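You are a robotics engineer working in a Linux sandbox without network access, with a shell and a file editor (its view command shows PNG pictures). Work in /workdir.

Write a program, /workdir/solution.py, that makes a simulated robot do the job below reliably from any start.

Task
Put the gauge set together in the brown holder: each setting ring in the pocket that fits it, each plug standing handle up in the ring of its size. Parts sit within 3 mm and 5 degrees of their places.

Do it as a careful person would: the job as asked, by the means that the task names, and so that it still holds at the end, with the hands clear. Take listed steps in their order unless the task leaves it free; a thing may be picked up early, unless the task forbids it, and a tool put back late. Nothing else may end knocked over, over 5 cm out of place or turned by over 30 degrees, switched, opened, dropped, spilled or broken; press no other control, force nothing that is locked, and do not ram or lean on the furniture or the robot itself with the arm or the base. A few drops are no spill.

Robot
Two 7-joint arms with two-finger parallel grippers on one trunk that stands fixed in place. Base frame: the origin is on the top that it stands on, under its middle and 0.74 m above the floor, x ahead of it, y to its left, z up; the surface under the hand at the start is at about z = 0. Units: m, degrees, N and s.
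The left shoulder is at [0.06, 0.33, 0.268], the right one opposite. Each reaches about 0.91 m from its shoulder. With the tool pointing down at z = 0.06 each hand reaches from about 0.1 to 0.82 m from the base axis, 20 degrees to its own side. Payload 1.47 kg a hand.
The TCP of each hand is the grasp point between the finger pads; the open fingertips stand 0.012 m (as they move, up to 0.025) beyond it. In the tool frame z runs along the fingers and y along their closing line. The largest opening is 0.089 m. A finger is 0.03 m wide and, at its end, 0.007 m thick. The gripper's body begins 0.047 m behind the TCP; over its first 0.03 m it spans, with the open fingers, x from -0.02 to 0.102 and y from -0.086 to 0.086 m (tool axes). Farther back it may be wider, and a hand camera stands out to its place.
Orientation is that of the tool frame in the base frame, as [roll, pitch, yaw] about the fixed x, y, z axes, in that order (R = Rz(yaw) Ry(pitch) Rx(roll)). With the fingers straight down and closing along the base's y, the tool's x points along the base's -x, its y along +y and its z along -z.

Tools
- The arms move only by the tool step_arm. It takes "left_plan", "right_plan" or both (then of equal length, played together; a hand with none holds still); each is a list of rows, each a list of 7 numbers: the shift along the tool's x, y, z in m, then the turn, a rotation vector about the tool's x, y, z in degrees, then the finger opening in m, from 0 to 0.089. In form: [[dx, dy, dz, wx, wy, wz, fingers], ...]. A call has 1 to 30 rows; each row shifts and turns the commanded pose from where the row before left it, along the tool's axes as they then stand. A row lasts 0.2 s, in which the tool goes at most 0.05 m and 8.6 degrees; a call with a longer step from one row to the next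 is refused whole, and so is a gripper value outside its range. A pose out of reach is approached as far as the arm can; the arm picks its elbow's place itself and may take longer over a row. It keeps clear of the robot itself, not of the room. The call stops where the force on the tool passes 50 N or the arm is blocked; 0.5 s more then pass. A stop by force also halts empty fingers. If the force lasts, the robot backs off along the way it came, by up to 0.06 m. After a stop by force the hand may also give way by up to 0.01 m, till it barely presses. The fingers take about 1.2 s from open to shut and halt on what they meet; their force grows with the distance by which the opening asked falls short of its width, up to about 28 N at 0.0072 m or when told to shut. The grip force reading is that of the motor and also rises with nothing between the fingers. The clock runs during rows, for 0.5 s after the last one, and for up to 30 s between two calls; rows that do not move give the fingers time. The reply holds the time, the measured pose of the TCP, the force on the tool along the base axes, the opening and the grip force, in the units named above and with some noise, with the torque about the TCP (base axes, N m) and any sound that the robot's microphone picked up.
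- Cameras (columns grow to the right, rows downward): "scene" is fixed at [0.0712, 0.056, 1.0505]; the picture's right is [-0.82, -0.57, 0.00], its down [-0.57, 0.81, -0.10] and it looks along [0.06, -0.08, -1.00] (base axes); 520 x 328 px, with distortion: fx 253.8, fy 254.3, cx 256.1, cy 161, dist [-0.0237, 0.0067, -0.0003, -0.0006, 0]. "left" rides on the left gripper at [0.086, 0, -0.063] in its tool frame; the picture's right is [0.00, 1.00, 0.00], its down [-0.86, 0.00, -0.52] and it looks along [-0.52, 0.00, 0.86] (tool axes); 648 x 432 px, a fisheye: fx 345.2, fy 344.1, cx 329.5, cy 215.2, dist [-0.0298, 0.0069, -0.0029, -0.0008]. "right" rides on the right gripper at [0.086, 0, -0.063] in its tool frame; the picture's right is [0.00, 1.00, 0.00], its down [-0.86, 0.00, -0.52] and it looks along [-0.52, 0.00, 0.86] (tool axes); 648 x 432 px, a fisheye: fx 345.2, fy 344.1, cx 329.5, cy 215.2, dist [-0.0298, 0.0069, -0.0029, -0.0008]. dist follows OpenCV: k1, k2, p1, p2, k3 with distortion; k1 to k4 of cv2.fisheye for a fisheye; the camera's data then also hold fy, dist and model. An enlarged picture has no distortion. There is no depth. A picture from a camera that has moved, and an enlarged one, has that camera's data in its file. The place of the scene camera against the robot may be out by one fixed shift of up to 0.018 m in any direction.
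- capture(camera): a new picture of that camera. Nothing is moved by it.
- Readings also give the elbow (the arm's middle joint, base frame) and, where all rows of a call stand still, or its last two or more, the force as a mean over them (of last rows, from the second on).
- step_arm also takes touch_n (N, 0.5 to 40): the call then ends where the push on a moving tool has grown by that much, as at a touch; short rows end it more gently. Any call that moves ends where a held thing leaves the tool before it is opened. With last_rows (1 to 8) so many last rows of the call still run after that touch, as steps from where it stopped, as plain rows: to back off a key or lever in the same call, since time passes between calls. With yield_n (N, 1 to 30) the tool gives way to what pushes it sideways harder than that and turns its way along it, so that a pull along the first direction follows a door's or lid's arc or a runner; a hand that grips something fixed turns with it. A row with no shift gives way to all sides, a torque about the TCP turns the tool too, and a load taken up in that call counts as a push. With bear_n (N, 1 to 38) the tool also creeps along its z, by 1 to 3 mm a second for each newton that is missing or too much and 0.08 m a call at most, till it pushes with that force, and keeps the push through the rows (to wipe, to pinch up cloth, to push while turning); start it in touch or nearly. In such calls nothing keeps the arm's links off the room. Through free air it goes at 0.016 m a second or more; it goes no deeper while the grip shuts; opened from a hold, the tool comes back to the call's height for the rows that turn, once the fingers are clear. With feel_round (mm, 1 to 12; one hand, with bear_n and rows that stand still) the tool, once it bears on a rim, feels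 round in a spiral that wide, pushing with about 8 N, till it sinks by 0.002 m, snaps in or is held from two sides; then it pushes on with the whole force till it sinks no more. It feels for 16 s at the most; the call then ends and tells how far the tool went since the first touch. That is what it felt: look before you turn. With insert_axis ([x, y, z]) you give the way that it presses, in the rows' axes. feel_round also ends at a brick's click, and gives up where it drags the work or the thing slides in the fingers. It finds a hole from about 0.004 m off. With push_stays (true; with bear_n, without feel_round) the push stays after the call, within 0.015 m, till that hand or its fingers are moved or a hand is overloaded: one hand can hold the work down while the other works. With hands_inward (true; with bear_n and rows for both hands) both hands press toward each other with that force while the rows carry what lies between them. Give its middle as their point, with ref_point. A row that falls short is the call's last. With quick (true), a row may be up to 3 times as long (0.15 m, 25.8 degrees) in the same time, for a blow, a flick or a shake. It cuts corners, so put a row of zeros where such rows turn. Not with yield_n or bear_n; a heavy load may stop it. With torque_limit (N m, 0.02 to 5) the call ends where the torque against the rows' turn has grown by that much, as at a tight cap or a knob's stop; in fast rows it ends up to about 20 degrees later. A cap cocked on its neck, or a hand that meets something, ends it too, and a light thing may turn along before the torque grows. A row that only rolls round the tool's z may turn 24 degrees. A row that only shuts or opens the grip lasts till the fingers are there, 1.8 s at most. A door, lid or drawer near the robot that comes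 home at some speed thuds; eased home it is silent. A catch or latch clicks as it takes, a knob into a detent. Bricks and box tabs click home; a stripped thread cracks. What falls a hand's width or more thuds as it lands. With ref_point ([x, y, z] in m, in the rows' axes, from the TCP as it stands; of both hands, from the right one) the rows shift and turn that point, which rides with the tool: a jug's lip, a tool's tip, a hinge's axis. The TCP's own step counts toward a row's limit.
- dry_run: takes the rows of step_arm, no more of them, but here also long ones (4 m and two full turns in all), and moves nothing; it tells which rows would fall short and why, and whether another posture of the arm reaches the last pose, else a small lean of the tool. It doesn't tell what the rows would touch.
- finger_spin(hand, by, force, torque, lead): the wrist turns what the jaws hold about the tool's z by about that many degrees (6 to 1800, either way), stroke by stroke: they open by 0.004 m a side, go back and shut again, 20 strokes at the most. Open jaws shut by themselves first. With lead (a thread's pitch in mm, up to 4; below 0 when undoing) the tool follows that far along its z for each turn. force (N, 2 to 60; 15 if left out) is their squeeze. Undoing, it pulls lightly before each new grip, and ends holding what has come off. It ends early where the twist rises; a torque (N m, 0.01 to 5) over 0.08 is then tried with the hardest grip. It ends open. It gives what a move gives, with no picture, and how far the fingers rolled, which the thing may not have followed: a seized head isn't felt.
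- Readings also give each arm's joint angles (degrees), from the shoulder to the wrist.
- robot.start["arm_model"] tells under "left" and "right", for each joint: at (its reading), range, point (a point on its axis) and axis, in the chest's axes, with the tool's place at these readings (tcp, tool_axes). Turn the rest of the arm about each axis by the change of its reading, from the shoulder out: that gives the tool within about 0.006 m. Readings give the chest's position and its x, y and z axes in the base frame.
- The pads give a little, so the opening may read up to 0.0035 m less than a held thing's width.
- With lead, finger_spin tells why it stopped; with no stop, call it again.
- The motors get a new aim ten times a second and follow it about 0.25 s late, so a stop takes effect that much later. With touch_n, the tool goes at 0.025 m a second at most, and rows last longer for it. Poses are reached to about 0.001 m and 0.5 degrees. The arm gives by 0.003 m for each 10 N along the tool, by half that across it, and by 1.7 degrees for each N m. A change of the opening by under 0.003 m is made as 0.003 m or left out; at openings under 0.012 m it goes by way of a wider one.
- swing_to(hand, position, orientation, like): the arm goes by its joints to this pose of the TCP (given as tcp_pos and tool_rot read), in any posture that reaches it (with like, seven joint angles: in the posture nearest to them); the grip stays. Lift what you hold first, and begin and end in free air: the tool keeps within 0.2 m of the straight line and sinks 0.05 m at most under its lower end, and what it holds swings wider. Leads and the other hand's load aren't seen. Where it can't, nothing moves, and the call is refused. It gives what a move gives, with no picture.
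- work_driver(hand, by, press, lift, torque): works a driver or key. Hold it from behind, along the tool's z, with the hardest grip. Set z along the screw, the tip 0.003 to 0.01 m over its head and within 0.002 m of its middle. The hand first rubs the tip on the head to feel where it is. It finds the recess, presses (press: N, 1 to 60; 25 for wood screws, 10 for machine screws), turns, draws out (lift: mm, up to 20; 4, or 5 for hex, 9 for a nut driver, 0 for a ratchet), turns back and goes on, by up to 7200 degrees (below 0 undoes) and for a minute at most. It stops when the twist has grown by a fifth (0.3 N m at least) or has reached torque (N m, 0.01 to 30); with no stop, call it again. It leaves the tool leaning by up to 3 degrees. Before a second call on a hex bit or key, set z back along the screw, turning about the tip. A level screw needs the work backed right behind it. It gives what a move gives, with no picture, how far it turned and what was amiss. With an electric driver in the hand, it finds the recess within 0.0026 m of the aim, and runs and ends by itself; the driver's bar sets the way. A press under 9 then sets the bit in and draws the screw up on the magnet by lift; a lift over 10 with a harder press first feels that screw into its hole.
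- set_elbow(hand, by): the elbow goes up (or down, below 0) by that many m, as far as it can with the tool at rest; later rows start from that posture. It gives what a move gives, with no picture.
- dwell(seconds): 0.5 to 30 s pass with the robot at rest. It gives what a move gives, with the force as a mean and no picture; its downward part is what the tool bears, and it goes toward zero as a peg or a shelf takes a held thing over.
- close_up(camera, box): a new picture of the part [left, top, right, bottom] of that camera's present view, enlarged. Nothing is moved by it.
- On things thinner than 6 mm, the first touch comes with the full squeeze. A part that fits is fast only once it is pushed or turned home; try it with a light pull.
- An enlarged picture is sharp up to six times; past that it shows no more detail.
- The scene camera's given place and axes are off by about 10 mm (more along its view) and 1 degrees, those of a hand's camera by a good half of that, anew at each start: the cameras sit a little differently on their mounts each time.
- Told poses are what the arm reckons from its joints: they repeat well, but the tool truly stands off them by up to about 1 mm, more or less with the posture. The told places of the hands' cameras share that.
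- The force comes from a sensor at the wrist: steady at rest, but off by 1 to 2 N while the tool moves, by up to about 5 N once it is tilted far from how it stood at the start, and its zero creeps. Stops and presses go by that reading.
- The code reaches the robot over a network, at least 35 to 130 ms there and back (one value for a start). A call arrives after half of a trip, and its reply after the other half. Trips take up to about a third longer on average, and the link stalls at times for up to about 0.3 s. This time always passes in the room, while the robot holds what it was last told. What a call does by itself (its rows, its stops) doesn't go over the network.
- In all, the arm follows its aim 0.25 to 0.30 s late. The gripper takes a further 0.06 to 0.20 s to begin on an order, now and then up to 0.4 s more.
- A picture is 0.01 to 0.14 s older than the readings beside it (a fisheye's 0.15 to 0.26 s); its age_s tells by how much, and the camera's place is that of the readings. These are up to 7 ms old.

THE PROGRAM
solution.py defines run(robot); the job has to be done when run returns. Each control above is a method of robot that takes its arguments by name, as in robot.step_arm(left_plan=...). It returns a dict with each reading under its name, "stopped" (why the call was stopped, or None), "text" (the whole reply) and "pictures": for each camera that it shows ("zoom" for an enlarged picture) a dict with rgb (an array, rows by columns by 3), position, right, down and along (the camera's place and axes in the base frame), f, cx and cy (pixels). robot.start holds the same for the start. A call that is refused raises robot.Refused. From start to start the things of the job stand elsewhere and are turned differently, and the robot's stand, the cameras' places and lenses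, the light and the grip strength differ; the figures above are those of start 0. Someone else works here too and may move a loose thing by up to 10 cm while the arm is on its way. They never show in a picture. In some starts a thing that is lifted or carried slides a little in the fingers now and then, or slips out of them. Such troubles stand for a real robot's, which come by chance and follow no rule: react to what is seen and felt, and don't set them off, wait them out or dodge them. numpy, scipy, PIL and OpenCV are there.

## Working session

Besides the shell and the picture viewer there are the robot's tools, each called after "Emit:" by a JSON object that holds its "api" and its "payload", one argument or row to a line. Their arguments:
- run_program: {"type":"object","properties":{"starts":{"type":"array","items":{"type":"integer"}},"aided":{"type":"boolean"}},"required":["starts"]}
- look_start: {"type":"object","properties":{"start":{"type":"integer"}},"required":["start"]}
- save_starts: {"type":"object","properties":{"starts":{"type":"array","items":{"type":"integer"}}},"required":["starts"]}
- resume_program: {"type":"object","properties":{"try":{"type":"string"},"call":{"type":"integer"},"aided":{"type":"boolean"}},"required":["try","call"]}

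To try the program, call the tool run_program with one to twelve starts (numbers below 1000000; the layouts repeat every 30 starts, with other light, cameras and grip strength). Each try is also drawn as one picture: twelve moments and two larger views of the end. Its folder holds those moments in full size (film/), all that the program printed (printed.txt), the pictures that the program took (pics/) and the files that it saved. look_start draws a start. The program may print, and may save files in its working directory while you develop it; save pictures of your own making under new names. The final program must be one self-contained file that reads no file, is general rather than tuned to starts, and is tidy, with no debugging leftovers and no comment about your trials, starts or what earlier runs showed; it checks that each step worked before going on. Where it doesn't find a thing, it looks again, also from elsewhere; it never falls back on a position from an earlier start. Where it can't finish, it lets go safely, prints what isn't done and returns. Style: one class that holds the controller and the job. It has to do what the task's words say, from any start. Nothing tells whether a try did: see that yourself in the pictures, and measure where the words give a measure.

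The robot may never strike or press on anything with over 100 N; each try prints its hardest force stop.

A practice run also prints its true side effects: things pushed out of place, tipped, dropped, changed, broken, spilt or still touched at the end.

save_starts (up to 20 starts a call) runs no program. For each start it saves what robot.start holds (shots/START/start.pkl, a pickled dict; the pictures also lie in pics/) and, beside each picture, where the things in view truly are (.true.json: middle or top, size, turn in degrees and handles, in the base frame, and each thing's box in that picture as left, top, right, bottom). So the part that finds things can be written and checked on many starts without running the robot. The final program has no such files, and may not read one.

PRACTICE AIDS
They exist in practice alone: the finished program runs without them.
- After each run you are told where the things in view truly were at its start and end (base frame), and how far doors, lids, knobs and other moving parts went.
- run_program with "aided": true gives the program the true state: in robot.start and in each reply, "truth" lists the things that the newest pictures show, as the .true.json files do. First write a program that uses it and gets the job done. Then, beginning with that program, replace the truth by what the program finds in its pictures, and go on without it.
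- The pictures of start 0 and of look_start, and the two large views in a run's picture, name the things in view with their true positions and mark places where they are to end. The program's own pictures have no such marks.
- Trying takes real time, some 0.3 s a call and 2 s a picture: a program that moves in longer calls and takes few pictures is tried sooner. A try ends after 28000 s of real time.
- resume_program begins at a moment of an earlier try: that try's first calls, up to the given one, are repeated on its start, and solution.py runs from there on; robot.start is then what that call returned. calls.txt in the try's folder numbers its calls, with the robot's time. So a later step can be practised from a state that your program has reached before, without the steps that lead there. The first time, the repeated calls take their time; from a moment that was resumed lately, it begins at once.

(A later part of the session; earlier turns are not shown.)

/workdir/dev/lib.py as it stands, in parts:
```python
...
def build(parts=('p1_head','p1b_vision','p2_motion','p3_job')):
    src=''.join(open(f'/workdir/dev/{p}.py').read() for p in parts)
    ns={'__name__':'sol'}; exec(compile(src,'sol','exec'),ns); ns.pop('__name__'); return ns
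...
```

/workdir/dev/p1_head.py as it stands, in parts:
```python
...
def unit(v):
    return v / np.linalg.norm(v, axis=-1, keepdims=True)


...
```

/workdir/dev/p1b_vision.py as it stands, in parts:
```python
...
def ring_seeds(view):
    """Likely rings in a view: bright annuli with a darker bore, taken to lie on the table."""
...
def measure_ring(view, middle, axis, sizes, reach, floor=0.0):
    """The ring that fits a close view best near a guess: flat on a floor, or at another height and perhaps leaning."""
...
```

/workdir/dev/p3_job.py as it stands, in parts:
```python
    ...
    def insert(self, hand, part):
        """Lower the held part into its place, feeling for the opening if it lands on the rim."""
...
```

View /workdir/tmp/a.png

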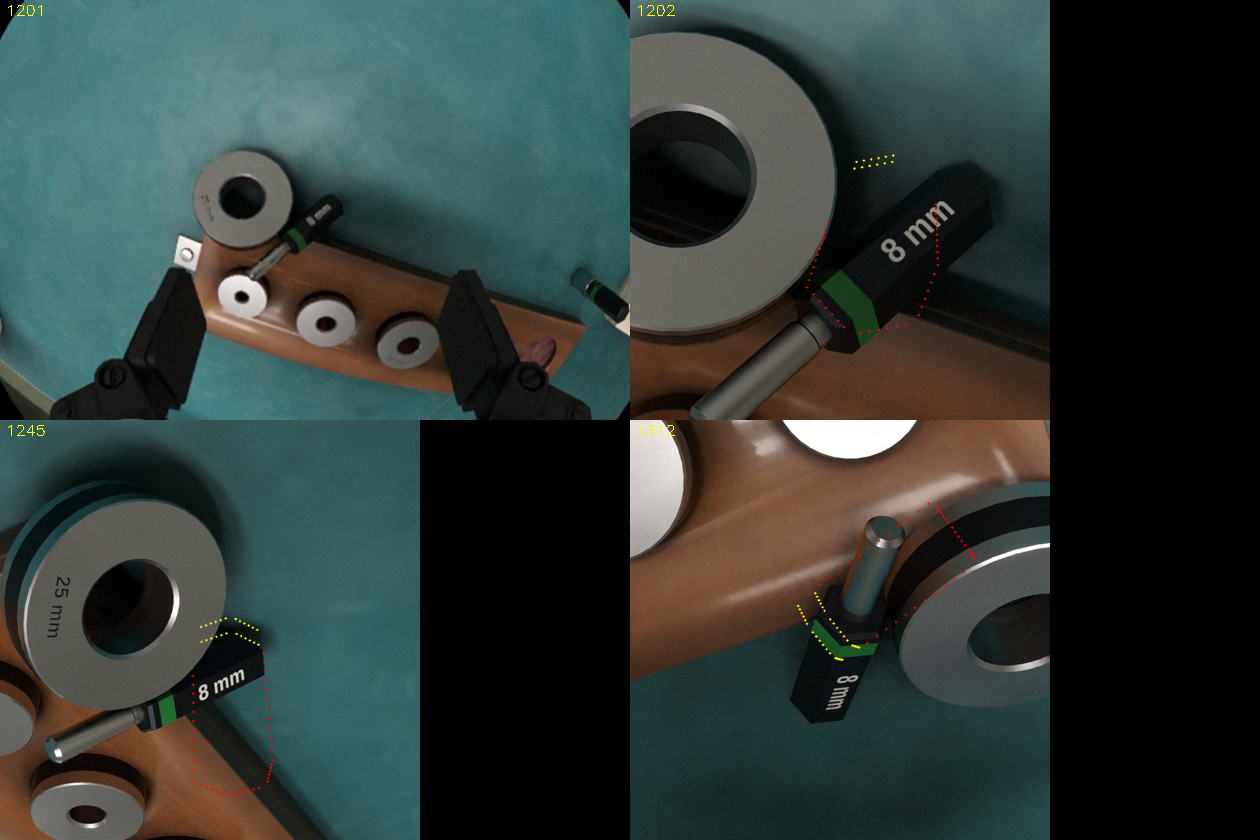

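```bash
cd /workdir && cat > tmp/t35.py <<'E'
import os; os.environ['OMP_NUM_THREADS']='1'; os.environ['OPENBLAS_NUM_THREADS']='1'
import sys; sys.path.insert(0,'dev')
from lib import *
new=build()
old={'__name__':'o'}; exec(''.join(open(f'tmp/dev_bak1/{p}.py').read() for p in ('p1_head','p1b_vision')),old)
UP=new['UP']; unit=new['unit']
R={'old':[[],[]],'new':[[],[]]}
for d in sorted(glob.glob('runs/011_*')+glob.glob('runs/014_*')):
    L=pickle.load(open(d+'/log.pkl','rb'))
    for v in L['views']:
        if v.dist is None or not v.truth or v.n>200: continue
        T=[np.array(t['centre'])+0.015*UP for t in v.truth if 'plug' in t['name']]
        for name,ns in (('old',old),('new',new)):
            S=ns['plug_seeds'](v,False); used=set()
            for c in T:
                near=[i for i,s in enumerate(S) if np.linalg.norm(np.cross(c-v.origin,unit(s.middle-v.origin)))<0.02]; used|=set(near)
                px=ns['project'](v,c)
                if np.linalg.norm(c-v.origin)<0.5 and not v.hidden[int(np.clip(px[1],0,431)),int(np.clip(px[0],0,647))]: R[name][0].append(max([S[i].score for i in near],default=0))
            R[name][1]+=[s.score for i,s in enumerate(S) if i not in used]
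        v.features={}
for k,(a,b) in R.items():
    a,b=np.array(a),np.array(b); print(k,len(a),[(t,int((a>t).sum()),int((b>t).sum())) for t in (0.5,0.8,0.9,1.1,1.3)])
E
python3 tmp/t35.py
cat > tmp/t36.py <<'E'
import os; os.environ['OMP_NUM_THREADS']='1'; os.environ['OPENBLAS_NUM_THREADS']='1'
import sys; sys.path.insert(0,'dev')
from lib import *
ns=build(); globals().update(ns)
import time
L=pickle.load(open('runs/017_start12/log.pkl','rb'))
for v in [v for v in L['views'] if v.dist is not None and 440<v.n<620]:
    T=[t for t in v.truth if 'ring' in t['name'] and t['tilt']>5]
    if not T: continue
    c=np.array(T[0]['centre']); t0=time.time(); S=ring_seeds(v); dt=time.time()-t0
    line=f'{v.n} d{np.linalg.norm(c-v.origin):.2f} {dt:.1f}s '
    for s in S:
        tt=[t for t in v.truth if 'ring' in t['name'] and np.linalg.norm(np.cross(np.array(t['centre'])+0.009*UP-v.origin,unit(s.middle-v.origin)))<0.02]
        if tt and tt[0]['tilt']<5: continue
        t0=time.time(); f=measure_ring(v,s.middle,UP,[4],0.005)
        line+=f"| {'TRUE' if tt else ''} {s.score:.2f} q{f.quality:.2f} "
    print(line,f'{time.time()-t0:.1f}')
E
python3 tmp/t36.py
```

```text
old 790 [(0.5, 393, 719), (0.8, 366, 95), (0.9, 341, 3), (1.1, 301, 0), (1.3, 258, 0)]
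new 790 [(0.5, 392, 770), (0.8, 364, 91), (0.9, 336, 1), (1.1, 302, 0), (1.3, 259, 0)]
445 d0.30 1.2s | TRUE 1.64 q0.28 | TRUE 1.61 q0.12 | TRUE 0.76 q0.73 |  0.32 q0.05 |  0.48 q0.18 |  0.49 q0.14 |  0.33 q0.04 |  0.38 q0.11  0.1
448 d0.30 1.2s | TRUE 1.63 q0.24 | TRUE 1.54 q0.17 | TRUE 0.79 q0.78 |  0.62 q0.17 |  0.37 q0.18 |  0.56 q0.31 |  0.42 q0.17 |  0.40 q0.21  0.1
451 d0.36 1.0s | TRUE 1.63 q0.12 | TRUE 1.55 q0.22 | TRUE 0.94 q0.81 |  0.42 q0.12 |  0.46 q0.35 |  0.42 q0.15 |  0.27 q0.04 |  0.43 q0.11  0.1
454 d0.41 1.1s | TRUE 1.70 q0.22 | TRUE 1.48 q0.25 | TRUE 0.96 q0.82 |  0.48 q0.15 |  0.37 q0.10 |  0.39 q0.08 |  0.41 q0.22 |  0.33 q0.32 |  0.42 q0.13  0.1
457 d0.45 1.1s | TRUE 1.65 q0.24 | TRUE 1.38 q0.32 | TRUE 0.68 q0.75 |  0.50 q0.23 |  0.57 q0.21 |  0.57 q0.25 |  0.52 q0.15 | TRUE 0.50 q0.20  0.1
460 d0.49 1.1s |  0.53 q0.20 |  0.47 q0.14 |  0.55 q0.12 |  0.45 q0.10 |  0.25 q0.01 |  0.30 q0.12 |  0.32 q0.09 |  0.36 q0.24 |  0.32 q0.08  0.1
463 d0.62 1.1s | TRUE 1.24 q0.25 |  0.54 q0.29 |  0.50 q0.25 |  0.43 q0.09 |  0.45 q0.25 |  0.56 q0.27 |  0.41 q0.12 |  0.41 q0.08  0.1
466 d0.65 1.1s | TRUE 1.25 q0.26 |  0.53 q0.28 |  0.37 q0.11 |  0.37 q0.25 |  0.39 q0.13 |  0.33 q0.16 |  0.22 q0.04 |  0.20 q0.19 |  0.26 q0.12  0.1
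470 d0.41 1.0s | TRUE 1.59 q0.14 | TRUE 1.60 q0.16 | TRUE 0.83 q0.77 |  0.53 q0.17 |  0.27 q0.05 |  0.46 q0.36 |  0.47 q0.17 |  0.27 q0.07  0.1
473 d0.45 1.1s |  0.55 q0.16 |  0.50 q0.14 |  0.44 q0.24 |  0.46 q0.16 |  0.50 q0.21 |  0.23 q0.40 |  0.23 q0.36 |  0.60 q0.45 |  0.31 q0.40  0.1
476 d0.52 1.1s | TRUE 1.22 q0.21 | TRUE 1.11 q0.29 | TRUE 0.66 q0.73 |  0.69 q0.10 | TRUE 0.63 q0.31 |  0.73 q0.21 |  0.75 q0.10 |  0.71 q0.35 |  0.55 q0.24  0.1
479 d0.55 1.2s | TRUE 1.25 q0.25 | TRUE 0.74 q0.74 |  0.79 q0.12 |  0.54 q0.14 | TRUE 0.49 q0.08 |  0.67 q0.20 |  0.39 q0.14 |  0.47 q0.11 |  0.40 q0.11  0.1
483 d0.31 1.2s | TRUE 1.70 q0.31 | TRUE 1.49 q0.12 | TRUE 0.76 q0.78 |  0.42 q0.17 |  0.27 q0.01 |  0.35 q0.12 |  0.49 q0.14 |  0.24 q0.06 |  0.33 q0.10  0.2
486 d0.31 1.2s | TRUE 1.57 q0.32 | TRUE 1.38 q0.20 | TRUE 0.77 q0.82 |  0.53 q0.17 |  0.63 q0.22 |  0.60 q0.30 |  0.41 q0.08 |  0.42 q0.14  0.1
489 d0.33 1.2s | TRUE 1.49 q0.25 | TRUE 1.53 q0.27 | TRUE 0.76 q0.81 |  0.43 q0.47 |  0.51 q0.23 |  0.49 q0.14 |  0.64 q0.31 |  0.49 q0.22  0.1
492 d0.40 1.2s |  0.31 q0.20 |  0.26 q0.06 |  0.30 q0.10 |  0.30 q0.12 |  0.39 q0.17 |  0.27 q0.18 |  0.37 q0.20 |  0.62 q0.38  0.1
495 d0.45 1.1s |  0.55 q0.20 |  0.56 q0.18 |  0.42 q0.15 |  0.51 q0.32 |  0.46 q0.16 |  0.56 q0.27 |  0.36 q0.08  0.1
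498 d0.44 1.1s |  0.42 q0.10 |  0.38 q0.14 |  0.35 q0.24 |  0.41 q0.12 |  0.39 q0.22 |  0.31 q0.32 |  0.38 q0.17 |  0.38 q0.18  0.1
501 d0.64 1.1s |  0.55 q0.28 |  0.37 q0.17 |  0.60 q0.30 |  0.61 q0.40 |  0.34 q0.08 |  0.24 q0.06 |  0.45 q0.17 |  0.40 q0.14 |  0.43 q0.25 |  0.36 q0.18  0.1
504 d0.58 1.1s |  0.31 q0.12 |  0.25 q0.04 |  0.30 q0.06 |  0.29 q0.07 |  0.26 q0.08 |  0.24 q0.10 |  0.26 q0.07 |  0.21 q0.04 |  0.25 q0.12 |  0.20 q0.30  0.1
508 d0.34 1.1s | TRUE 1.62 q0.17 | TRUE 1.56 q0.22 | TRUE 0.82 q0.67 |  0.51 q0.63 |  0.55 q0.19 |  0.55 q0.15 |  0.62 q0.35 |  0.48 q0.24  0.1
511 d0.47 1.2s | TRUE 1.41 q0.21 | TRUE 1.40 q0.23 | TRUE 0.72 q0.78 |  0.49 q0.13 |  0.35 q0.12 |  0.33 q0.11 |  0.40 q0.18 |  0.29 q0.17  0.1
514 d0.45 1.2s |  0.51 q0.15 | TRUE 0.36 q0.10 |  0.33 q0.12 |  0.60 q0.10 |  0.32 q0.13 |  0.29 q0.11 |  0.35 q0.10 |  0.39 q0.15 |  0.31 q0.07 |  0.59 q0.10  0.1
517 d0.58 1.1s | TRUE 0.69 q0.29 |  0.42 q0.18 |  0.35 q0.11 |  0.35 q0.11 |  0.43 q0.07 |  0.32 q0.15 |  0.33 q0.13 |  0.42 q0.20 |  0.38 q0.08 |  0.42 q0.14  0.1
523 d0.22 1.2s | TRUE 1.53 q0.16 | TRUE 1.44 q0.16 | TRUE 0.83 q0.83 |  0.34 q0.11 |  0.34 q0.11 |  0.30 q0.10 |  0.31 q0.09 |  0.26 q0.10 |  0.23 q0.04  0.2
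540 d0.32 1.2s | TRUE 1.73 q0.17 | TRUE 1.66 q0.31 | TRUE 0.99 q0.82 |  0.45 q0.11 |  0.30 q0.17 |  0.29 q0.08 |  0.56 q0.15 |  0.64 q0.34 |  0.58 q0.33  0.1
543 d0.31 1.2s | TRUE 1.57 q0.21 | TRUE 1.49 q0.14 | TRUE 0.83 q0.72 |  0.49 q0.24 |  0.60 q0.25 |  0.41 q0.10 |  0.56 q0.31 |  0.45 q0.19  0.2
546 d0.36 1.2s | TRUE 1.66 q0.15 | TRUE 1.59 q0.22 | TRUE 0.94 q0.79 |  0.49 q0.27 |  0.57 q0.17 |  0.39 q0.08 |  0.24 q0.05 |  0.41 q0.20  0.1
549 d0.41 1.2s | TRUE 1.69 q0.19 | TRUE 1.55 q0.22 | TRUE 0.97 q0.77 |  0.56 q0.15 |  0.49 q0.17 |  0.38 q0.09 |  0.40 q0.09 |  0.26 q0.07 |  0.35 q0.08  0.1
552 d0.45 1.2s | TRUE 1.66 q0.28 | TRUE 1.34 q0.32 | TRUE 0.70 q0.72 |  0.49 q0.21 |  0.54 q0.32 |  0.55 q0.21 |  0.57 q0.28 |  0.50 q0.11  0.1
555 d0.49 1.1s |  0.54 q0.12 |  0.50 q0.14 |  0.52 q0.32 |  0.56 q0.10 |  0.25 q0.03 |  0.30 q0.08 |  0.37 q0.10 |  0.31 q0.20 |  0.40 q0.14  0.1
558 d0.62 1.1s | TRUE 1.21 q0.26 |  0.55 q0.20 |  0.54 q0.29 |  0.44 q0.12 |  0.42 q0.25 |  0.56 q0.24 |  0.36 q0.06 |  0.42 q0.20  0.1
561 d0.65 1.1s | TRUE 1.29 q0.24 |  0.53 q0.27 |  0.41 q0.15 |  0.36 q0.23 |  0.41 q0.11 |  0.35 q0.22 |  0.21 q0.05 |  0.20 q0.25 | TRUE 0.33 q0.13  0.1
565 d0.41 1.1s | TRUE 1.62 q0.13 | TRUE 1.55 q0.15 | TRUE 0.83 q0.79 |  0.59 q0.20 |  0.47 q0.26 |  0.62 q0.34 |  0.26 q0.05 |  0.46 q0.23  0.1
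568 d0.45 1.2s |  0.55 q0.17 |  0.50 q0.16 |  0.45 q0.25 |  0.51 q0.12 |  0.44 q0.17 |  0.36 q0.37 |  0.23 q0.25 |  0.22 q0.38 |  0.60 q0.40  0.1
571 d0.52 1.2s | TRUE 1.19 q0.22 | TRUE 1.16 q0.27 | TRUE 0.66 q0.72 |  0.71 q0.23 |  0.74 q0.09 |  0.75 q0.15 |  0.53 q0.32 | TRUE 0.57 q0.30 |  0.53 q0.30  0.1
574 d0.55 1.1s | TRUE 1.19 q0.25 | TRUE 0.74 q0.69 |  0.79 q0.14 | TRUE 0.49 q0.13 |  0.55 q0.13 |  0.39 q0.17 |  0.66 q0.20 |  0.64 q0.20 |  0.46 q0.12  0.1
578 d0.31 1.2s | TRUE 1.71 q0.15 | TRUE 1.60 q0.18 | TRUE 0.81 q0.78 |  0.55 q0.17 |  0.46 q0.18 |  0.44 q0.14 |  0.30 q0.01 |  0.34 q0.10  0.1
583 d0.22 1.2s | TRUE 1.25 q0.13 | TRUE 1.19 q0.23 | TRUE 0.76 q0.81 |  0.41 q0.15 |  0.36 q0.04 |  0.38 q0.45 |  0.37 q0.16 |  0.33 q0.22 |  0.43 q0.18  0.2
600 d0.32 1.1s | TRUE 1.77 q0.31 | TRUE 1.62 q0.31 | TRUE 0.88 q0.78 |  0.50 q0.25 |  0.41 q0.21 |  0.34 q0.06 |  0.61 q0.28 |  0.40 q0.11  0.1
603 d0.32 1.0s | TRUE 1.66 q0.27 | TRUE 1.61 q0.33 | TRUE 0.92 q0.85 |  0.51 q0.18 |  0.55 q0.14 |  0.54 q0.26 |  0.37 q0.11 |  0.39 q0.12  0.1
606 d0.36 1.2s | TRUE 1.65 q0.25 | TRUE 1.53 q0.24 | TRUE 0.87 q0.83 |  0.47 q0.15 |  0.44 q0.14 |  0.42 q0.12 |  0.29 q0.06 |  0.39 q0.06  0.1
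609 d0.41 1.1s | TRUE 1.65 q0.22 | TRUE 1.52 q0.23 | TRUE 0.99 q0.82 |  0.42 q0.22 |  0.38 q0.18 |  0.43 q0.17 |  0.43 q0.15 |  0.40 q0.29 |  0.42 q0.26  0.1
612 d0.45 1.2s | TRUE 1.63 q0.28 | TRUE 1.42 q0.32 | TRUE 0.68 q0.75 |  0.57 q0.12 |  0.50 q0.23 |  0.52 q0.33 |  0.52 q0.22 | TRUE 0.44 q0.15  0.1
615 d0.49 1.2s |  0.57 q0.10 |  0.52 q0.24 |  0.49 q0.24 |  0.45 q0.11 |  0.33 q0.10 |  0.24 q0.04 |  0.32 q0.05 |  0.31 q0.07 |  0.35 q0.25  0.1
618 d0.62 1.1s | TRUE 1.21 q0.25 |  0.55 q0.29 |  0.53 q0.26 |  0.43 q0.17 |  0.41 q0.16 |  0.43 q0.14 |  0.43 q0.07 |  0.53 q0.26  0.1
```

```bash
cd /workdir; ls dev; cat mk.sh; wc -l dev/p*.py; cat dev/p1_head.py
```

```text
base.py
collect.py
drop.py
ed.py
kin0.py
lib.py
p1_head.py
p1b_vision.py
p2_motion.py
p3_job.py
probe1.py
probe2.py
trace.py
vis0.py
#!/bin/sh
cd /workdir; cat dev/p1_head.py dev/p1b_vision.py dev/p2_motion.py dev/p3_job.py $1 > solution.py; python3 -c "import ast;ast.parse(open('solution.py').read())"; wc -l solution.py
  200 dev/p1_head.py
  279 dev/p1b_vision.py
  500 dev/p2_motion.py
  525 dev/p3_job.py
   28 dev/probe1.py
   23 dev/probe2.py
 1555 total
"""Assemble the gauge set: every ring into its pocket, every plug into its ring.

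The hand cameras survey the table and are calibrated on the holder's pockets. Each part is
then measured from close by, picked up, measured again in the fingers, felt into its place
and checked there. Lengths are in metres and angles in radians unless stated otherwise.
"""
from types import SimpleNamespace as Record

import cv2
import numpy as np
from scipy import ndimage
from scipy.optimize import least_squares, linear_sum_assignment
from scipy.spatial.transform import Rotation

HANDS = ("right", "left")
OTHER = {"left": "right", "right": "left"}
SIDE = {"left": 1.0, "right": -1.0}
UP = np.array([0.0, 0.0, 1.0])

# The gauge set, smallest size first. A part's pose is the middle of its foot and its axes.
BORES = (0.008, 0.012, 0.016, 0.020, 0.025)
RING_DIAMETERS = (0.032, 0.038, 0.044, 0.050, 0.056)
SIZES = range(len(BORES))
RING_HEIGHT = 0.018
RING_CHAMFER = 0.0008
PLUG_HEIGHT = 0.070
PLUG_SHOULDER = 0.0247
PLUG_BAND = (0.0305, 0.0355)
HANDLE_FLATS = (0.0140, 0.0144, 0.0149, 0.0154, 0.0160)
HANDLE_CHAMFER = 0.001
HANDLE_SPINS = np.radians([0, 15, 30, 45])
HOLDER_TOP = 0.018
POCKET_RADII = np.array(RING_DIAMETERS) / 2 + 0.0005
POCKET_FLOOR = 0.012
STAND_FLOOR = 0.008
STAND_TOP = 0.024

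MIDDLE = {"ring": RING_HEIGHT, "plug": 0.05}   # height of the middle of the edges that are measured
TO_BAND = MIDDLE["plug"] - np.mean(PLUG_BAND)
EDGE_RISE = {"steel": 0.08, "light": 0.12, "green": 0.08}
BLOOM = 0.8             # pixels by which bright areas spread in a picture
PAD_GIVE = 0.0006       # how much of a held handle's width the finger pads hide
LEVEL_SLACK = np.array([0.01, 0.01, 1e-4, 1e-4, 1e-4])
UPRIGHT_SLACK = np.array([0.01, 0.01, 0.006, 0.001, 0.001])
LYING_SLACK = np.array([0.01, 0.0004, 0.01, 0.015, 0.1])
FREE_SLACK = np.array([0.01, 0.01, 0.006, 0.15, 0.15])
HELD_SLACK = np.array([0.002, 0.002, 0.0005, 0.002, 0.002])
SLID_SLACK = np.array([0.004, 0.002, 0.004, 0.01, 0.1])

TRIES = 10              # for each part
OPEN = 0.089
RELEASE = 0.012         # how far the fingers open to let go
DETOUR_COST = 25        # of setting a part down on the way, for another grasp
# Ways to fit the fingers round a part: room to open beyond its width, shift along the pads, cost.
APPROACHES = ((0.026, 0.0, 0), (0.013, 0.0, 2), (0.013, 0.008, 4), (0.013, -0.008, 4))
# Pitches of the tool against an upright part that a grasp may have, each with its cost.
PITCHES = {"ring": ((0, 0), (-15, 5), (15, 5)),
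           "plug": ((0, 0), (-15, 2), (15, 3), (-30, 4), (30, 7), (45, 12)),
           "lying": ((-45, 0), (-55, 1), (75, 4), (89, 5)),
           "shifted": ((0, 6), (-15, 8), (15, 8), (-30, 12))}
CLEAR_HEIGHT = 0.095    # higher than everything on the table
SWING_HEIGHT = 0.14     # lowest point of hand and load where a joint move begins or ends
CLUTTER_HEIGHT = 0.06   # assumed wherever the bare table has not been seen
PARKED = np.radians([0, -32, 0, 105, 0, 107, 0])

# Table map: cell centres, indexed [x, y].
CELL = 0.005
MAP_X = np.arange(-0.15, 0.9, CELL)
MAP_Y = np.arange(-1.0, 0.9, CELL)

# Spheres [x, y, z, radius] that stand for the hand in clearance checks, in tool axes.
HAND_SPHERES = np.array([
    [0, 0.03, 0.005, 0.027], [0, -0.03, 0.005, 0.027], [0, 0.048, -0.04, 0.029],
    [0, -0.048, -0.04, 0.029], [0, 0.03, -0.09, 0.026], [0, -0.03, -0.09, 0.026],
    [0.086, 0, -0.065, 0.012], [0, 0, -0.15, 0.048], [0, 0, -0.2, 0.048], [0, 0, -0.25, 0.04]])
# Capsules (end, end, radius) that stand for the camera mast.
MAST = (((0, 0, 0), (0, 0, 0.05), 0.048), ((0, 0, 0.11), (0.04, 0, 0.11), 0.008),
        ((0, 0, 0.12), (-0.08, 0, 0.8), 0.018))


def unit(v):
    return v / np.linalg.norm(v, axis=-1, keepdims=True)


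def turn(rotvec):
    return Rotation.from_rotvec(rotvec).as_matrix()


def rotvec_of(matrix):
    return Rotation.from_matrix(matrix).as_rotvec()


def align(a, b):
    """Smallest rotation that takes the unit vector a to the unit vector b."""
    axis = np.cross(a, b)
    sine = np.linalg.norm(axis, axis=-1, keepdims=True)
    return turn(axis / (sine + 1e-12) * np.arctan2(sine, np.sum(a * b, axis=-1, keepdims=True)))


def tilt_of(axes):
    """Angle in degrees between a part's axis and the vertical."""
    return np.degrees(np.arccos(np.clip(axes[2, 2], -1, 1)))


def yaw_of(direction):
    return np.degrees(np.arctan2(direction[1], direction[0]))


def wrist_turn(posture):
    """0 for a posture with the wrist the usual way round, 1 or -1 with the wrist flipped."""
    return round(posture[4] / np.pi)


def tool_axes(yaw, pitch=0.0):
    """Fingers down and camera towards -x, pitched (camera up) and yawed, both in degrees."""
    return Rotation.from_euler("ZY", [yaw, pitch], degrees=True).as_matrix() * [-1, 1, -1]


def fingertip(opening):
    """How far the fingertips stand beyond the TCP; their linkage pushes them out as they shut."""
    return np.sqrt(0.055 ** 2 - (opening / 2 - 0.009) ** 2) - 0.030


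def segment_distance(points, a, b):
    span = b - a
    share = np.sum((points - a) * span, axis=-1) / (np.sum(span * span, axis=-1) + 1e-12)
    return np.linalg.norm(points - a - np.clip(share, 0, 1)[..., None] * span, axis=-1)


def circle(count, start=0.0):
    angles = start + np.linspace(0, 2 * np.pi, count, endpoint=False)
    return np.stack([np.cos(angles), np.sin(angles), np.zeros(count)], axis=1)


def project(view, points):
    """Pixels at which a view shows points of the base frame."""
    q = (points - view.origin) @ view.axes
    off_axis = np.hypot(q[..., 0], q[..., 1]) + 1e-12
    angle = np.arctan2(off_axis, q[..., 2])
    if view.dist is None:
        radius = np.tan(np.minimum(angle, 1.5))
    else:
        radius = angle * np.polyval(view.dist, np.minimum(angle, 1.3) ** 2)
    return q[..., :2] * (radius / off_axis)[..., None] * view.focal + view.centre


def rays(view, pixels):
    """Unit directions of pixels, in the camera's own axes."""
    q = (np.asarray(pixels, float) - view.centre) / view.focal
    radius = np.linalg.norm(q, axis=-1, keepdims=True) + 1e-12
    angle = np.arctan(radius)
    if view.dist is not None:
        for _ in range(8):
            angle = radius / np.polyval(view.dist, angle ** 2)
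    return np.concatenate([q * np.sin(angle) / radius, np.cos(angle)], axis=-1)


def meet_level(view, directions, height):
    """Points where rays of a view meet a horizontal plane."""
    d = directions @ view.axes.T
    return view.origin + d * ((height - view.origin[2]) / np.minimum(d[..., 2], -1e-6))[..., None]


def sample(image, pixels):
    """Values of a float image at pixels; nan outside it."""
    flat = pixels.reshape(-1, 2)
    values = ndimage.map_coordinates(image, [flat[:, 1], flat[:, 0]], order=1, cval=np.nan)
    return values.reshape(pixels.shape[:-1])


def feature(view, name):
    """A single-channel image of the view that brings out one material; nan behind the fingers."""
    if name not in view.features:
        r, g, b = cv2.split(cv2.GaussianBlur(view.rgb.astype(np.float32), (0, 0), 0.7))
        least, most = np.minimum(np.minimum(r, g), b), np.maximum(np.maximum(r, g), b)
        image = {
            "steel": lambda: np.log(least + 12) - 0.5 * np.log(most + 12),
            "light": lambda: np.log(g + 12),
            "green": lambda: (g - np.maximum(r, b)) / (g + 12),
            "felt": lambda: (1 - 2.5 * (g - b) / (most - least + 3)) * (r > 1.2 * np.maximum(g, b) + 3),
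            "table": lambda: (np.minimum(g, b) - r) / (np.maximum(g, b) + 12),
        }[name]()
        view.features[name] = np.where(view.hidden, np.nan, image).astype(np.float32)
    return view.features[name]


def level_grid(xs, ys, height):
    return np.stack(np.broadcast_arrays(xs[:, None], ys[None, :], height), axis=-1)


def find_steps(image, pixels, normals, reach):
    """Offset and size of the strongest rise of an image along each normal, within reach pixels."""
    offsets = np.arange(-np.ceil(reach) - 3, np.ceil(reach) + 3.1, 0.5)
    profile = sample(image, pixels[:, None] + offsets[:, None] * normals[:, None])
    rise = np.nan_to_num(7 * ndimage.gaussian_filter1d(profile, 2.0, order=1, radius=5)[:, 5:-5])
    offsets = offsets[5:-5]
    best = np.clip((rise * (1 - 0.3 * (offsets / offsets[-1]) ** 2)).argmax(axis=1), 1, len(offsets) - 2)
    before, peak, after = (rise[np.arange(len(best)), best + k] for k in (-1, 0, 1))
    shift = np.clip(0.5 * (before - after) / np.minimum(before - 2 * peak + after, -1e-6), -1, 1)
    return offsets[best] + 0.5 * shift, np.where(np.isfinite(profile).all(axis=1), peak, np.nan)
```

```bash
cd /workdir; cat dev/p1b_vision.py
```

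```text
def ring_edges(size):
    """Edges of a ring's top face: (feature, points, their directions, the side where the feature rises)."""
    outward = circle(48)
    along = np.cross(UP, outward)
    outer = (RING_DIAMETERS[size] / 2 - RING_CHAMFER / 2) * outward + RING_HEIGHT * UP
    bore = BORES[size] / 2 * outward + (RING_HEIGHT - RING_CHAMFER) * UP
    return [("steel", outer, along, -outward), ("steel", bore[::2], along[::2], outward[::2])]


def plug_edges(size, eye, held):
    """Edges of a plug's green band and the outline of its handle, as seen from a point in its own frame."""
    corners, normals = HANDLE_FLATS[size] / np.sqrt(3) * circle(6), circle(6, np.pi / 6)
    top = PLUG_HEIGHT - HANDLE_CHAMFER
    band, outline = [], []
    facing = normals @ unit(eye - 0.05 * UP) - HANDLE_FLATS[size] / 2 / np.linalg.norm(eye - 0.05 * UP)
    for k, normal in enumerate(normals):
        side = corners[(k + 1) % 6] - corners[k]
        points = corners[k] + np.linspace(0.15, 0.85, 6)[:, None] * side
        if facing[k] > 0.2:
            band += [(p + z * UP, side, sign * UP) for p in points for z, sign in zip(PLUG_BAND, (1, -1))]
        if (facing[k] < 0) == (eye[2] > PLUG_HEIGHT) or facing.max() < 0:
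            chamfer_seen = (eye - points[0] - top * UP) @ (normal + UP) > 0
            bevel = HANDLE_CHAMFER * (UP - normal) * (chamfer_seen == (facing[k] > 0))
            outline += [(p + top * UP + bevel, side, normal + UP) for p in points]
        if (facing[k] < 0) != (facing[k - 1] < 0):
            outline += [(corners[k] + z * UP, UP, corners[k]) for z in np.linspace(PLUG_BAND[1] + 0.002, top, 12)]
    narrow = 1 - held * PAD_GIVE / HANDLE_FLATS[size]
    outline = [(point * [narrow, narrow, 1], along, rising) for point, along, rising in outline]
    return [(name, *map(np.array, zip(*edge))) for name, edge in (("light", outline), ("green", band)) if edge]


def edge_marks(view, kind, size, pose, held=False):
    """Where a view should show a part's edges, and its scale there in pixels per metre."""
    foot, axes = pose
    marks = []
    edges = ring_edges(size) if kind == "ring" else plug_edges(size, (view.origin - foot) @ axes, held)
    for name, points, along, rising in edges:
        pixels, ahead, aside = project(view, foot + (points + 1e-4 * np.array([0 * along, unit(along), rising])) @ axes.T)
        normals = unit((ahead - pixels)[:, ::-1] * [1, -1] + 1e-9)
        normals *= np.sign(np.sum(normals * (aside - pixels), axis=1, keepdims=True) + 1e-15)
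        marks.append(Record(name=name, points=points, pixels=pixels, normals=normals))
    return marks, view.focal[0] / np.linalg.norm(foot + MIDDLE[kind] * axes[:, 2] - view.origin)


def best_shift(view, marks, scale, reach):
    """The shift in the picture, within a reach in metres, at which most of the marks lie on edges."""
    step = max(0.0007 * scale, 1.0)
    steps = np.arange(-int(reach * scale / step), int(reach * scale / step) + 1) * step
    shifts = np.stack(np.meshgrid(steps, steps), axis=-1).reshape(-1, 1, 2)
    score = 0
    for mark in marks:
        high, low = (sample(feature(view, mark.name), mark.pixels + shifts + (side * 1.3 * step - BLOOM) * mark.normals)
                     for side in (1, -1))
        rise = np.nan_to_num(high - low) / EDGE_RISE[mark.name]
        score += np.sqrt(np.clip(rise - 0.3, 0, 4)).mean(axis=1)
    return score.max(), shifts[score.argmax(), 0]


def fit_pose(view, kind, size, guesses, slack, reach, held=False):
    """Fit a part's edges to a view, starting from the guess that suits it best.

    The slack tells how far the pose is likely to be off, along and about the part's axes, or
    the tool's if the part is held. Each feature's bloom is fitted along with the pose.
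    The result's share tells how much of its least supported edge lies where the pose puts it.
    """
    shifts = [best_shift(view, *edge_marks(view, kind, size, guess, held), reach) for guess in guesses]
    chosen = int(np.argmax([score for score, _ in shifts]))
    guess, shift = guesses[chosen], shifts[chosen][1]
    basis = view.tool[1] if held else guess[1]
    slack = np.r_[slack, 0.2 if kind == "plug" else 0.0]

    def posed(x):
        axes = turn(basis @ (slack[3:] * x[3:6])) @ guess[1]
        return guess[0] + MIDDLE[kind] * (guess[1] - axes)[:, 2] + basis @ (slack[:3] * x[:3]), axes

    def misses(x):
        foot, axes = posed(x)
        across = np.sum((project(view, foot + points @ axes.T) - targets) * normals, axis=1)
        return (across - BLOOM - 0.6 * x[blooms]) / (0.0002 * scale + 0.2)

    x, prior = np.zeros(8), 3 * np.eye(8)
    for window in (0.0016, 0.0011, 0.0007, 0.0007):
        marks, scale = edge_marks(view, kind, size, posed(x), held)
        targets, strong, blooms = [], [], []
        for mark in marks:
            index = 7 if mark.name == "green" else 6
            expected = mark.pixels + shift - (BLOOM + 0.6 * x[index]) * mark.normals
            offsets, rise = find_steps(feature(view, mark.name), expected, mark.normals, window * scale)
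            targets += list(expected + offsets[:, None] * mark.normals)
            strong += list(rise > EDGE_RISE[mark.name])
            blooms += [index] * len(rise)
        points, normals = np.vstack([m.points for m in marks]), np.vstack([m.normals for m in marks])
        targets, weights = np.array(targets), np.array(strong, float)
        for _ in range(5):
            miss = misses(x)
            jacobian = np.array([misses(x + 0.01 * d) - miss for d in np.eye(8)]) / 0.01
            x = x - np.linalg.solve(jacobian * weights @ jacobian.T + prior, jacobian @ (weights * miss) + prior @ x)
            weights = strong / (1 + (misses(x) / 1.5) ** 2)
        shift = 0.0
    shares = [group.mean() for group in np.split(weights > 0.3, np.cumsum([len(m.points) for m in marks])[:-1])]
    return Record(kind=kind, size=size, pose=posed(x), shares=shares, share=min(shares), x=x,
                  quality=weights.mean() - 0.01 * x @ x)


def peaks(points, scores, least, spacing, most):
    """Indices of the best scores whose points keep a spacing from each other."""
    chosen, scores = [], np.nan_to_num(scores, nan=-1.0)
    while len(chosen) < most and len(scores) and scores.max() > least:
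        chosen.append(scores.argmax())
        scores = np.where(np.linalg.norm(points - points[chosen[-1]], axis=1) < spacing, -1.0, scores)
    return chosen


def ring_seeds(view):
    """Likely rings in a view: bright annuli with a darker bore, taken to lie on the table."""
    cell = 0.002
    grid = level_grid(*(np.arange(c - 0.5, c + 0.5, cell) for c in view.origin[:2]), RING_HEIGHT)
    steel = sample(feature(view, "steel"), project(view, grid))
    steel = np.nan_to_num(steel, nan=np.nanmedian(steel))
    offsets = np.arange(-18, 19) * cell
    radius = np.hypot(offsets[:, None], offsets)

    def mean(low, high):
        kernel = ((radius >= low) & (radius < high)).astype(np.float32)
        return cv2.filter2D(steel, -1, kernel / kernel.sum())

    scores = np.max([mean(bore / 2 + 0.002, outer / 2 - 0.001)
                     - np.maximum(mean(outer / 2 + 0.002, outer / 2 + 0.007), mean(0, bore / 2 - 0.001) - 0.05)
                     for bore, outer in zip(BORES, RING_DIAMETERS)], axis=0)
    points, scores = grid[scores > 0.1], scores[scores > 0.1]
    seeds = []
    for i in peaks(points, scores, 0.1, 0.025, 10):
        guess = [(points[i] - RING_HEIGHT * UP, np.eye(3))]
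        quality = max(fit_pose(view, "ring", size, guess, LEVEL_SLACK, 0.005).quality for size in SIZES)
        seeds.append(Record(kind="ring", score=scores[i] + quality, middle=points[i], axis=UP, view=view))
    return seeds


def plug_scores(view, middles, axis):
    """How much a view looks like a dark handle with a green band, for handles with these middles and axes."""
    sight = unit(view.origin - middles)
    side = unit(np.cross(axis, sight) + 1e-9)
    front = np.cross(side, axis)

    def mean(name, places):
        points = np.stack([middles + (z - MIDDLE["plug"]) * axis + s * side + f * front for z, s, f in places])
        return sample(feature(view, name), project(view, points)).mean(axis=0)

    heights = (0.042, 0.05, 0.058, 0.066)
    inside = mean("light", [(z, s, 0) for z in heights for s in (-0.0035, 0.0035)] + [(0.07, 0, -0.002)])
    flanks = [mean("light", [(z, s, 0) for z in heights]) for s in (-0.0115, 0.0115)]
    beyond = mean("light", [(0.073, s, -0.011) for s in (-0.004, 0.004)])
    band = mean("green", [(np.mean(PLUG_BAND), s, 0.007) for s in (-0.003, 0, 0.003)])
    band *= np.minimum(np.linalg.norm(np.cross(axis, sight), axis=1) / 0.4, 1)
    contrast = np.minimum(np.minimum(*flanks), beyond + 0.3) - inside
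    head = mean("light", [(z, s, 0) for z in (0.008, 0.014, 0.02) for s in (-0.002, 0.002)])
    return np.minimum(contrast, 0.6) + 0.2 * contrast + 2 * band + np.clip(head - inside - 0.3, -0.4, 0) * (axis[:, 2] < 0.7)


def plug_seeds(view, lying):
    """Likely plugs in a view: standing ones by their dark handles and, if asked for, lying ones by their bands."""
    light, scale = feature(view, "light"), view.focal[0] / view.origin[2]
    kernel = np.ones((2 * int(0.017 * scale) + 1,) * 2, np.uint8)
    dark = cv2.morphologyEx(np.nan_to_num(light, nan=np.nanmin(light)), cv2.MORPH_BLACKHAT, kernel) > 0.35

    def places(mask, height):
        stride = max(int(0.0018 * scale), 1)
        points = meet_level(view, rays(view, np.argwhere(mask[::stride, ::stride])[:, ::-1] * stride), height)
        return points[np.linalg.norm(points - view.origin, axis=1) < 0.62]

    families = [(places(ndimage.binary_erosion(dark & ~view.hidden, np.ones((3, 3))), MIDDLE["plug"] + STAND_FLOOR / 2), UP)]
    if lying:
        bands = places(np.nan_to_num(feature(view, "green")) > 0.22, 0.009)
        families += [(bands + TO_BAND * axis, axis) for axis in circle(24)]
    middles = np.vstack([points for points, _ in families])
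    axes = np.vstack([np.tile(axis, (len(points), 1)) for points, axis in families])
    scores = plug_scores(view, middles, axes)
    return [Record(kind="plug", score=scores[i], middle=middles[i], axis=axes[i], view=view)
            for i in peaks(slid_to(view, middles - TO_BAND * axes, 0.04), scores, 0.5, 0.022, 16)]


def seeds_in(view, kind, lying):
    return ring_seeds(view) if kind == "ring" else plug_seeds(view, lying)


def plug_size_evidence(view, fit):
    """How plainly a view shows both flanks and the shoulder of the measuring head that a fitted plug should have."""
    foot, axis, radius = fit.pose[0], fit.pose[1][:, 2], BORES[fit.size] / 2
    side = unit(np.cross(axis, view.origin - foot))
    front = np.cross(side, axis)
    angles = np.radians(np.linspace(-75, 75, 25))[:, None]
    arc = np.cos(angles) * front + np.sin(angles) * side
    heights = np.linspace(0.008, 0.020, 25)[:, None] * axis
    channels = [np.log(c + 12) for c in cv2.split(cv2.GaussianBlur(view.rgb.astype(np.float32), (0, 0), 1.0))]

    def contrast(centres, outward):
        radii = radius + np.arange(-0.0009, 0.001, 0.00015)[:, None, None]
        values = np.array([sample(c, project(view, foot + centres + radii * outward)) for c in channels])
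        return np.nan_to_num(values[:, 4:] - values[:, :-4])

    flanks = [np.linalg.norm(contrast(heights, s * side).mean(axis=2), axis=0).max() for s in (1, -1)]
    shoulder = np.median(np.linalg.norm(contrast(PLUG_SHOULDER * axis - 0.0003 * arc, arc), axis=0).max(axis=0))
    return min(flanks) * np.sqrt(min(shoulder, 1.5))


def middle_of(kind, pose):
    return pose[0] + MIDDLE[kind] * pose[1][:, 2]


def pose_at(kind, middle, axes):
    return middle - MIDDLE[kind] * axes[:, 2], axes


def outline_of(kind, size, pose, margin=0.0):
    """Points round the foot and the top of a part."""
    radius, height = (RING_DIAMETERS[size] / 2, RING_HEIGHT) if kind == "ring" else (0.0125, PLUG_HEIGHT)
    rim = (radius + margin) * circle(12)
    return pose[0] + np.vstack([rim - margin * UP, rim + (height + margin) * UP]) @ pose[1].T


def slid_to(view, points, height):
    """The points at a height that a view shows in the same places as the given ones."""
    return meet_level(view, (points - view.origin) @ view.axes, height)


def measure_ring(view, middle, axis, sizes, reach, floor=0.0):
    """The ring that fits a close view best near a guess: flat on a floor, or at another height and perhaps leaning."""
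    def best_fit(guesses, slack):
        return max((fit_pose(view, "ring", size, guesses, slack, reach) for size in sizes), key=lambda fit: fit.quality)

    flat = best_fit([pose_at("ring", slid_to(view, middle, RING_HEIGHT + floor), np.eye(3))], LEVEL_SLACK)
    if flat.quality > 0.85:
        return flat
    leans = turn(np.vstack([np.zeros(3), 0.25 * circle(6), 0.55 * circle(12)]))
    other = best_fit([pose_at("ring", middle, align(UP, axis))]
                     + [pose_at("ring", slid_to(view, middle, RING_HEIGHT + height), lean)
                        for height in (0.0, 0.008, 0.018, 0.03) for lean in leans], FREE_SLACK)
    differs = abs(other.pose[0][2] - floor) > 0.003 or tilt_of(other.pose[1]) > 6
    return other if differs and other.quality > flat.quality + 0.1 else flat


def lying_pose(view, size, middle, heading):
    """A plug that a view shows at a place and that rests on the table: on its handle, and on its head if that is thicker."""
    slope = max(BORES[size] - HANDLE_FLATS[size], 0) / 2 / (PLUG_HEIGHT - PLUG_SHOULDER)
    axis = unit(heading - slope * UP)
    side = np.cross(UP, heading)
    height = HANDLE_FLATS[size] / 2 + slope * (PLUG_HEIGHT - MIDDLE["plug"])
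    return pose_at("plug", slid_to(view, middle, height), np.column_stack([side, np.cross(axis, side), axis]))


def measure_plug(view, middle, axis, size, reach):
    """The plug of a size that fits a close view best near a guess: upright, lying on the table, or in any other way."""
    def upright_fit(place):
        guesses = [pose_at("plug", place, turn(spin * UP)) for spin in HANDLE_SPINS]
        return fit_pose(view, "plug", size, guesses, UPRIGHT_SLACK, reach)

    if axis[2] > 0.7:
        usual = upright_fit(middle)
    else:
        headings = turn(np.radians(np.arange(-12, 13, 4))[:, None] * UP) @ unit(axis * [1, 1, 0])
        guesses = [lying_pose(view, size, middle + TO_BAND * (heading - axis), heading) for heading in headings]
        usual = fit_pose(view, "plug", size, guesses, LYING_SLACK, reach)
    if usual.quality > 0.8:
        return usual
    band = middle - TO_BAND * axis
    sight = unit(view.origin - band)
    directions = [turn(0.26 * tip * unit(np.cross(axis, sight))) @ turn(swing * sight) @ axis
                  for tip in range(-6, 7) for swing in (-0.1, 0, 0.1)]
    guesses = [pose_at("plug", slid_to(view, band, band[2] + 0.014 * rise) + TO_BAND * direction,
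                       align(UP, direction) @ turn(spin * UP))
               for direction in directions for rise in range(-2, 3) for spin in HANDLE_SPINS[::2]]
    guesses = [pose for pose in guesses
               if pose[1][2, 2] > -0.8 and -0.012 < outline_of("plug", size, pose)[:, 2].min() < 0.036]
    other = fit_pose(view, "plug", size, guesses, FREE_SLACK, reach) if guesses else usual
    if tilt_of(other.pose[1]) < 6:
        other = upright_fit(middle_of("plug", other.pose))
    return other if other.quality > usual.quality + 0.12 else usual
```

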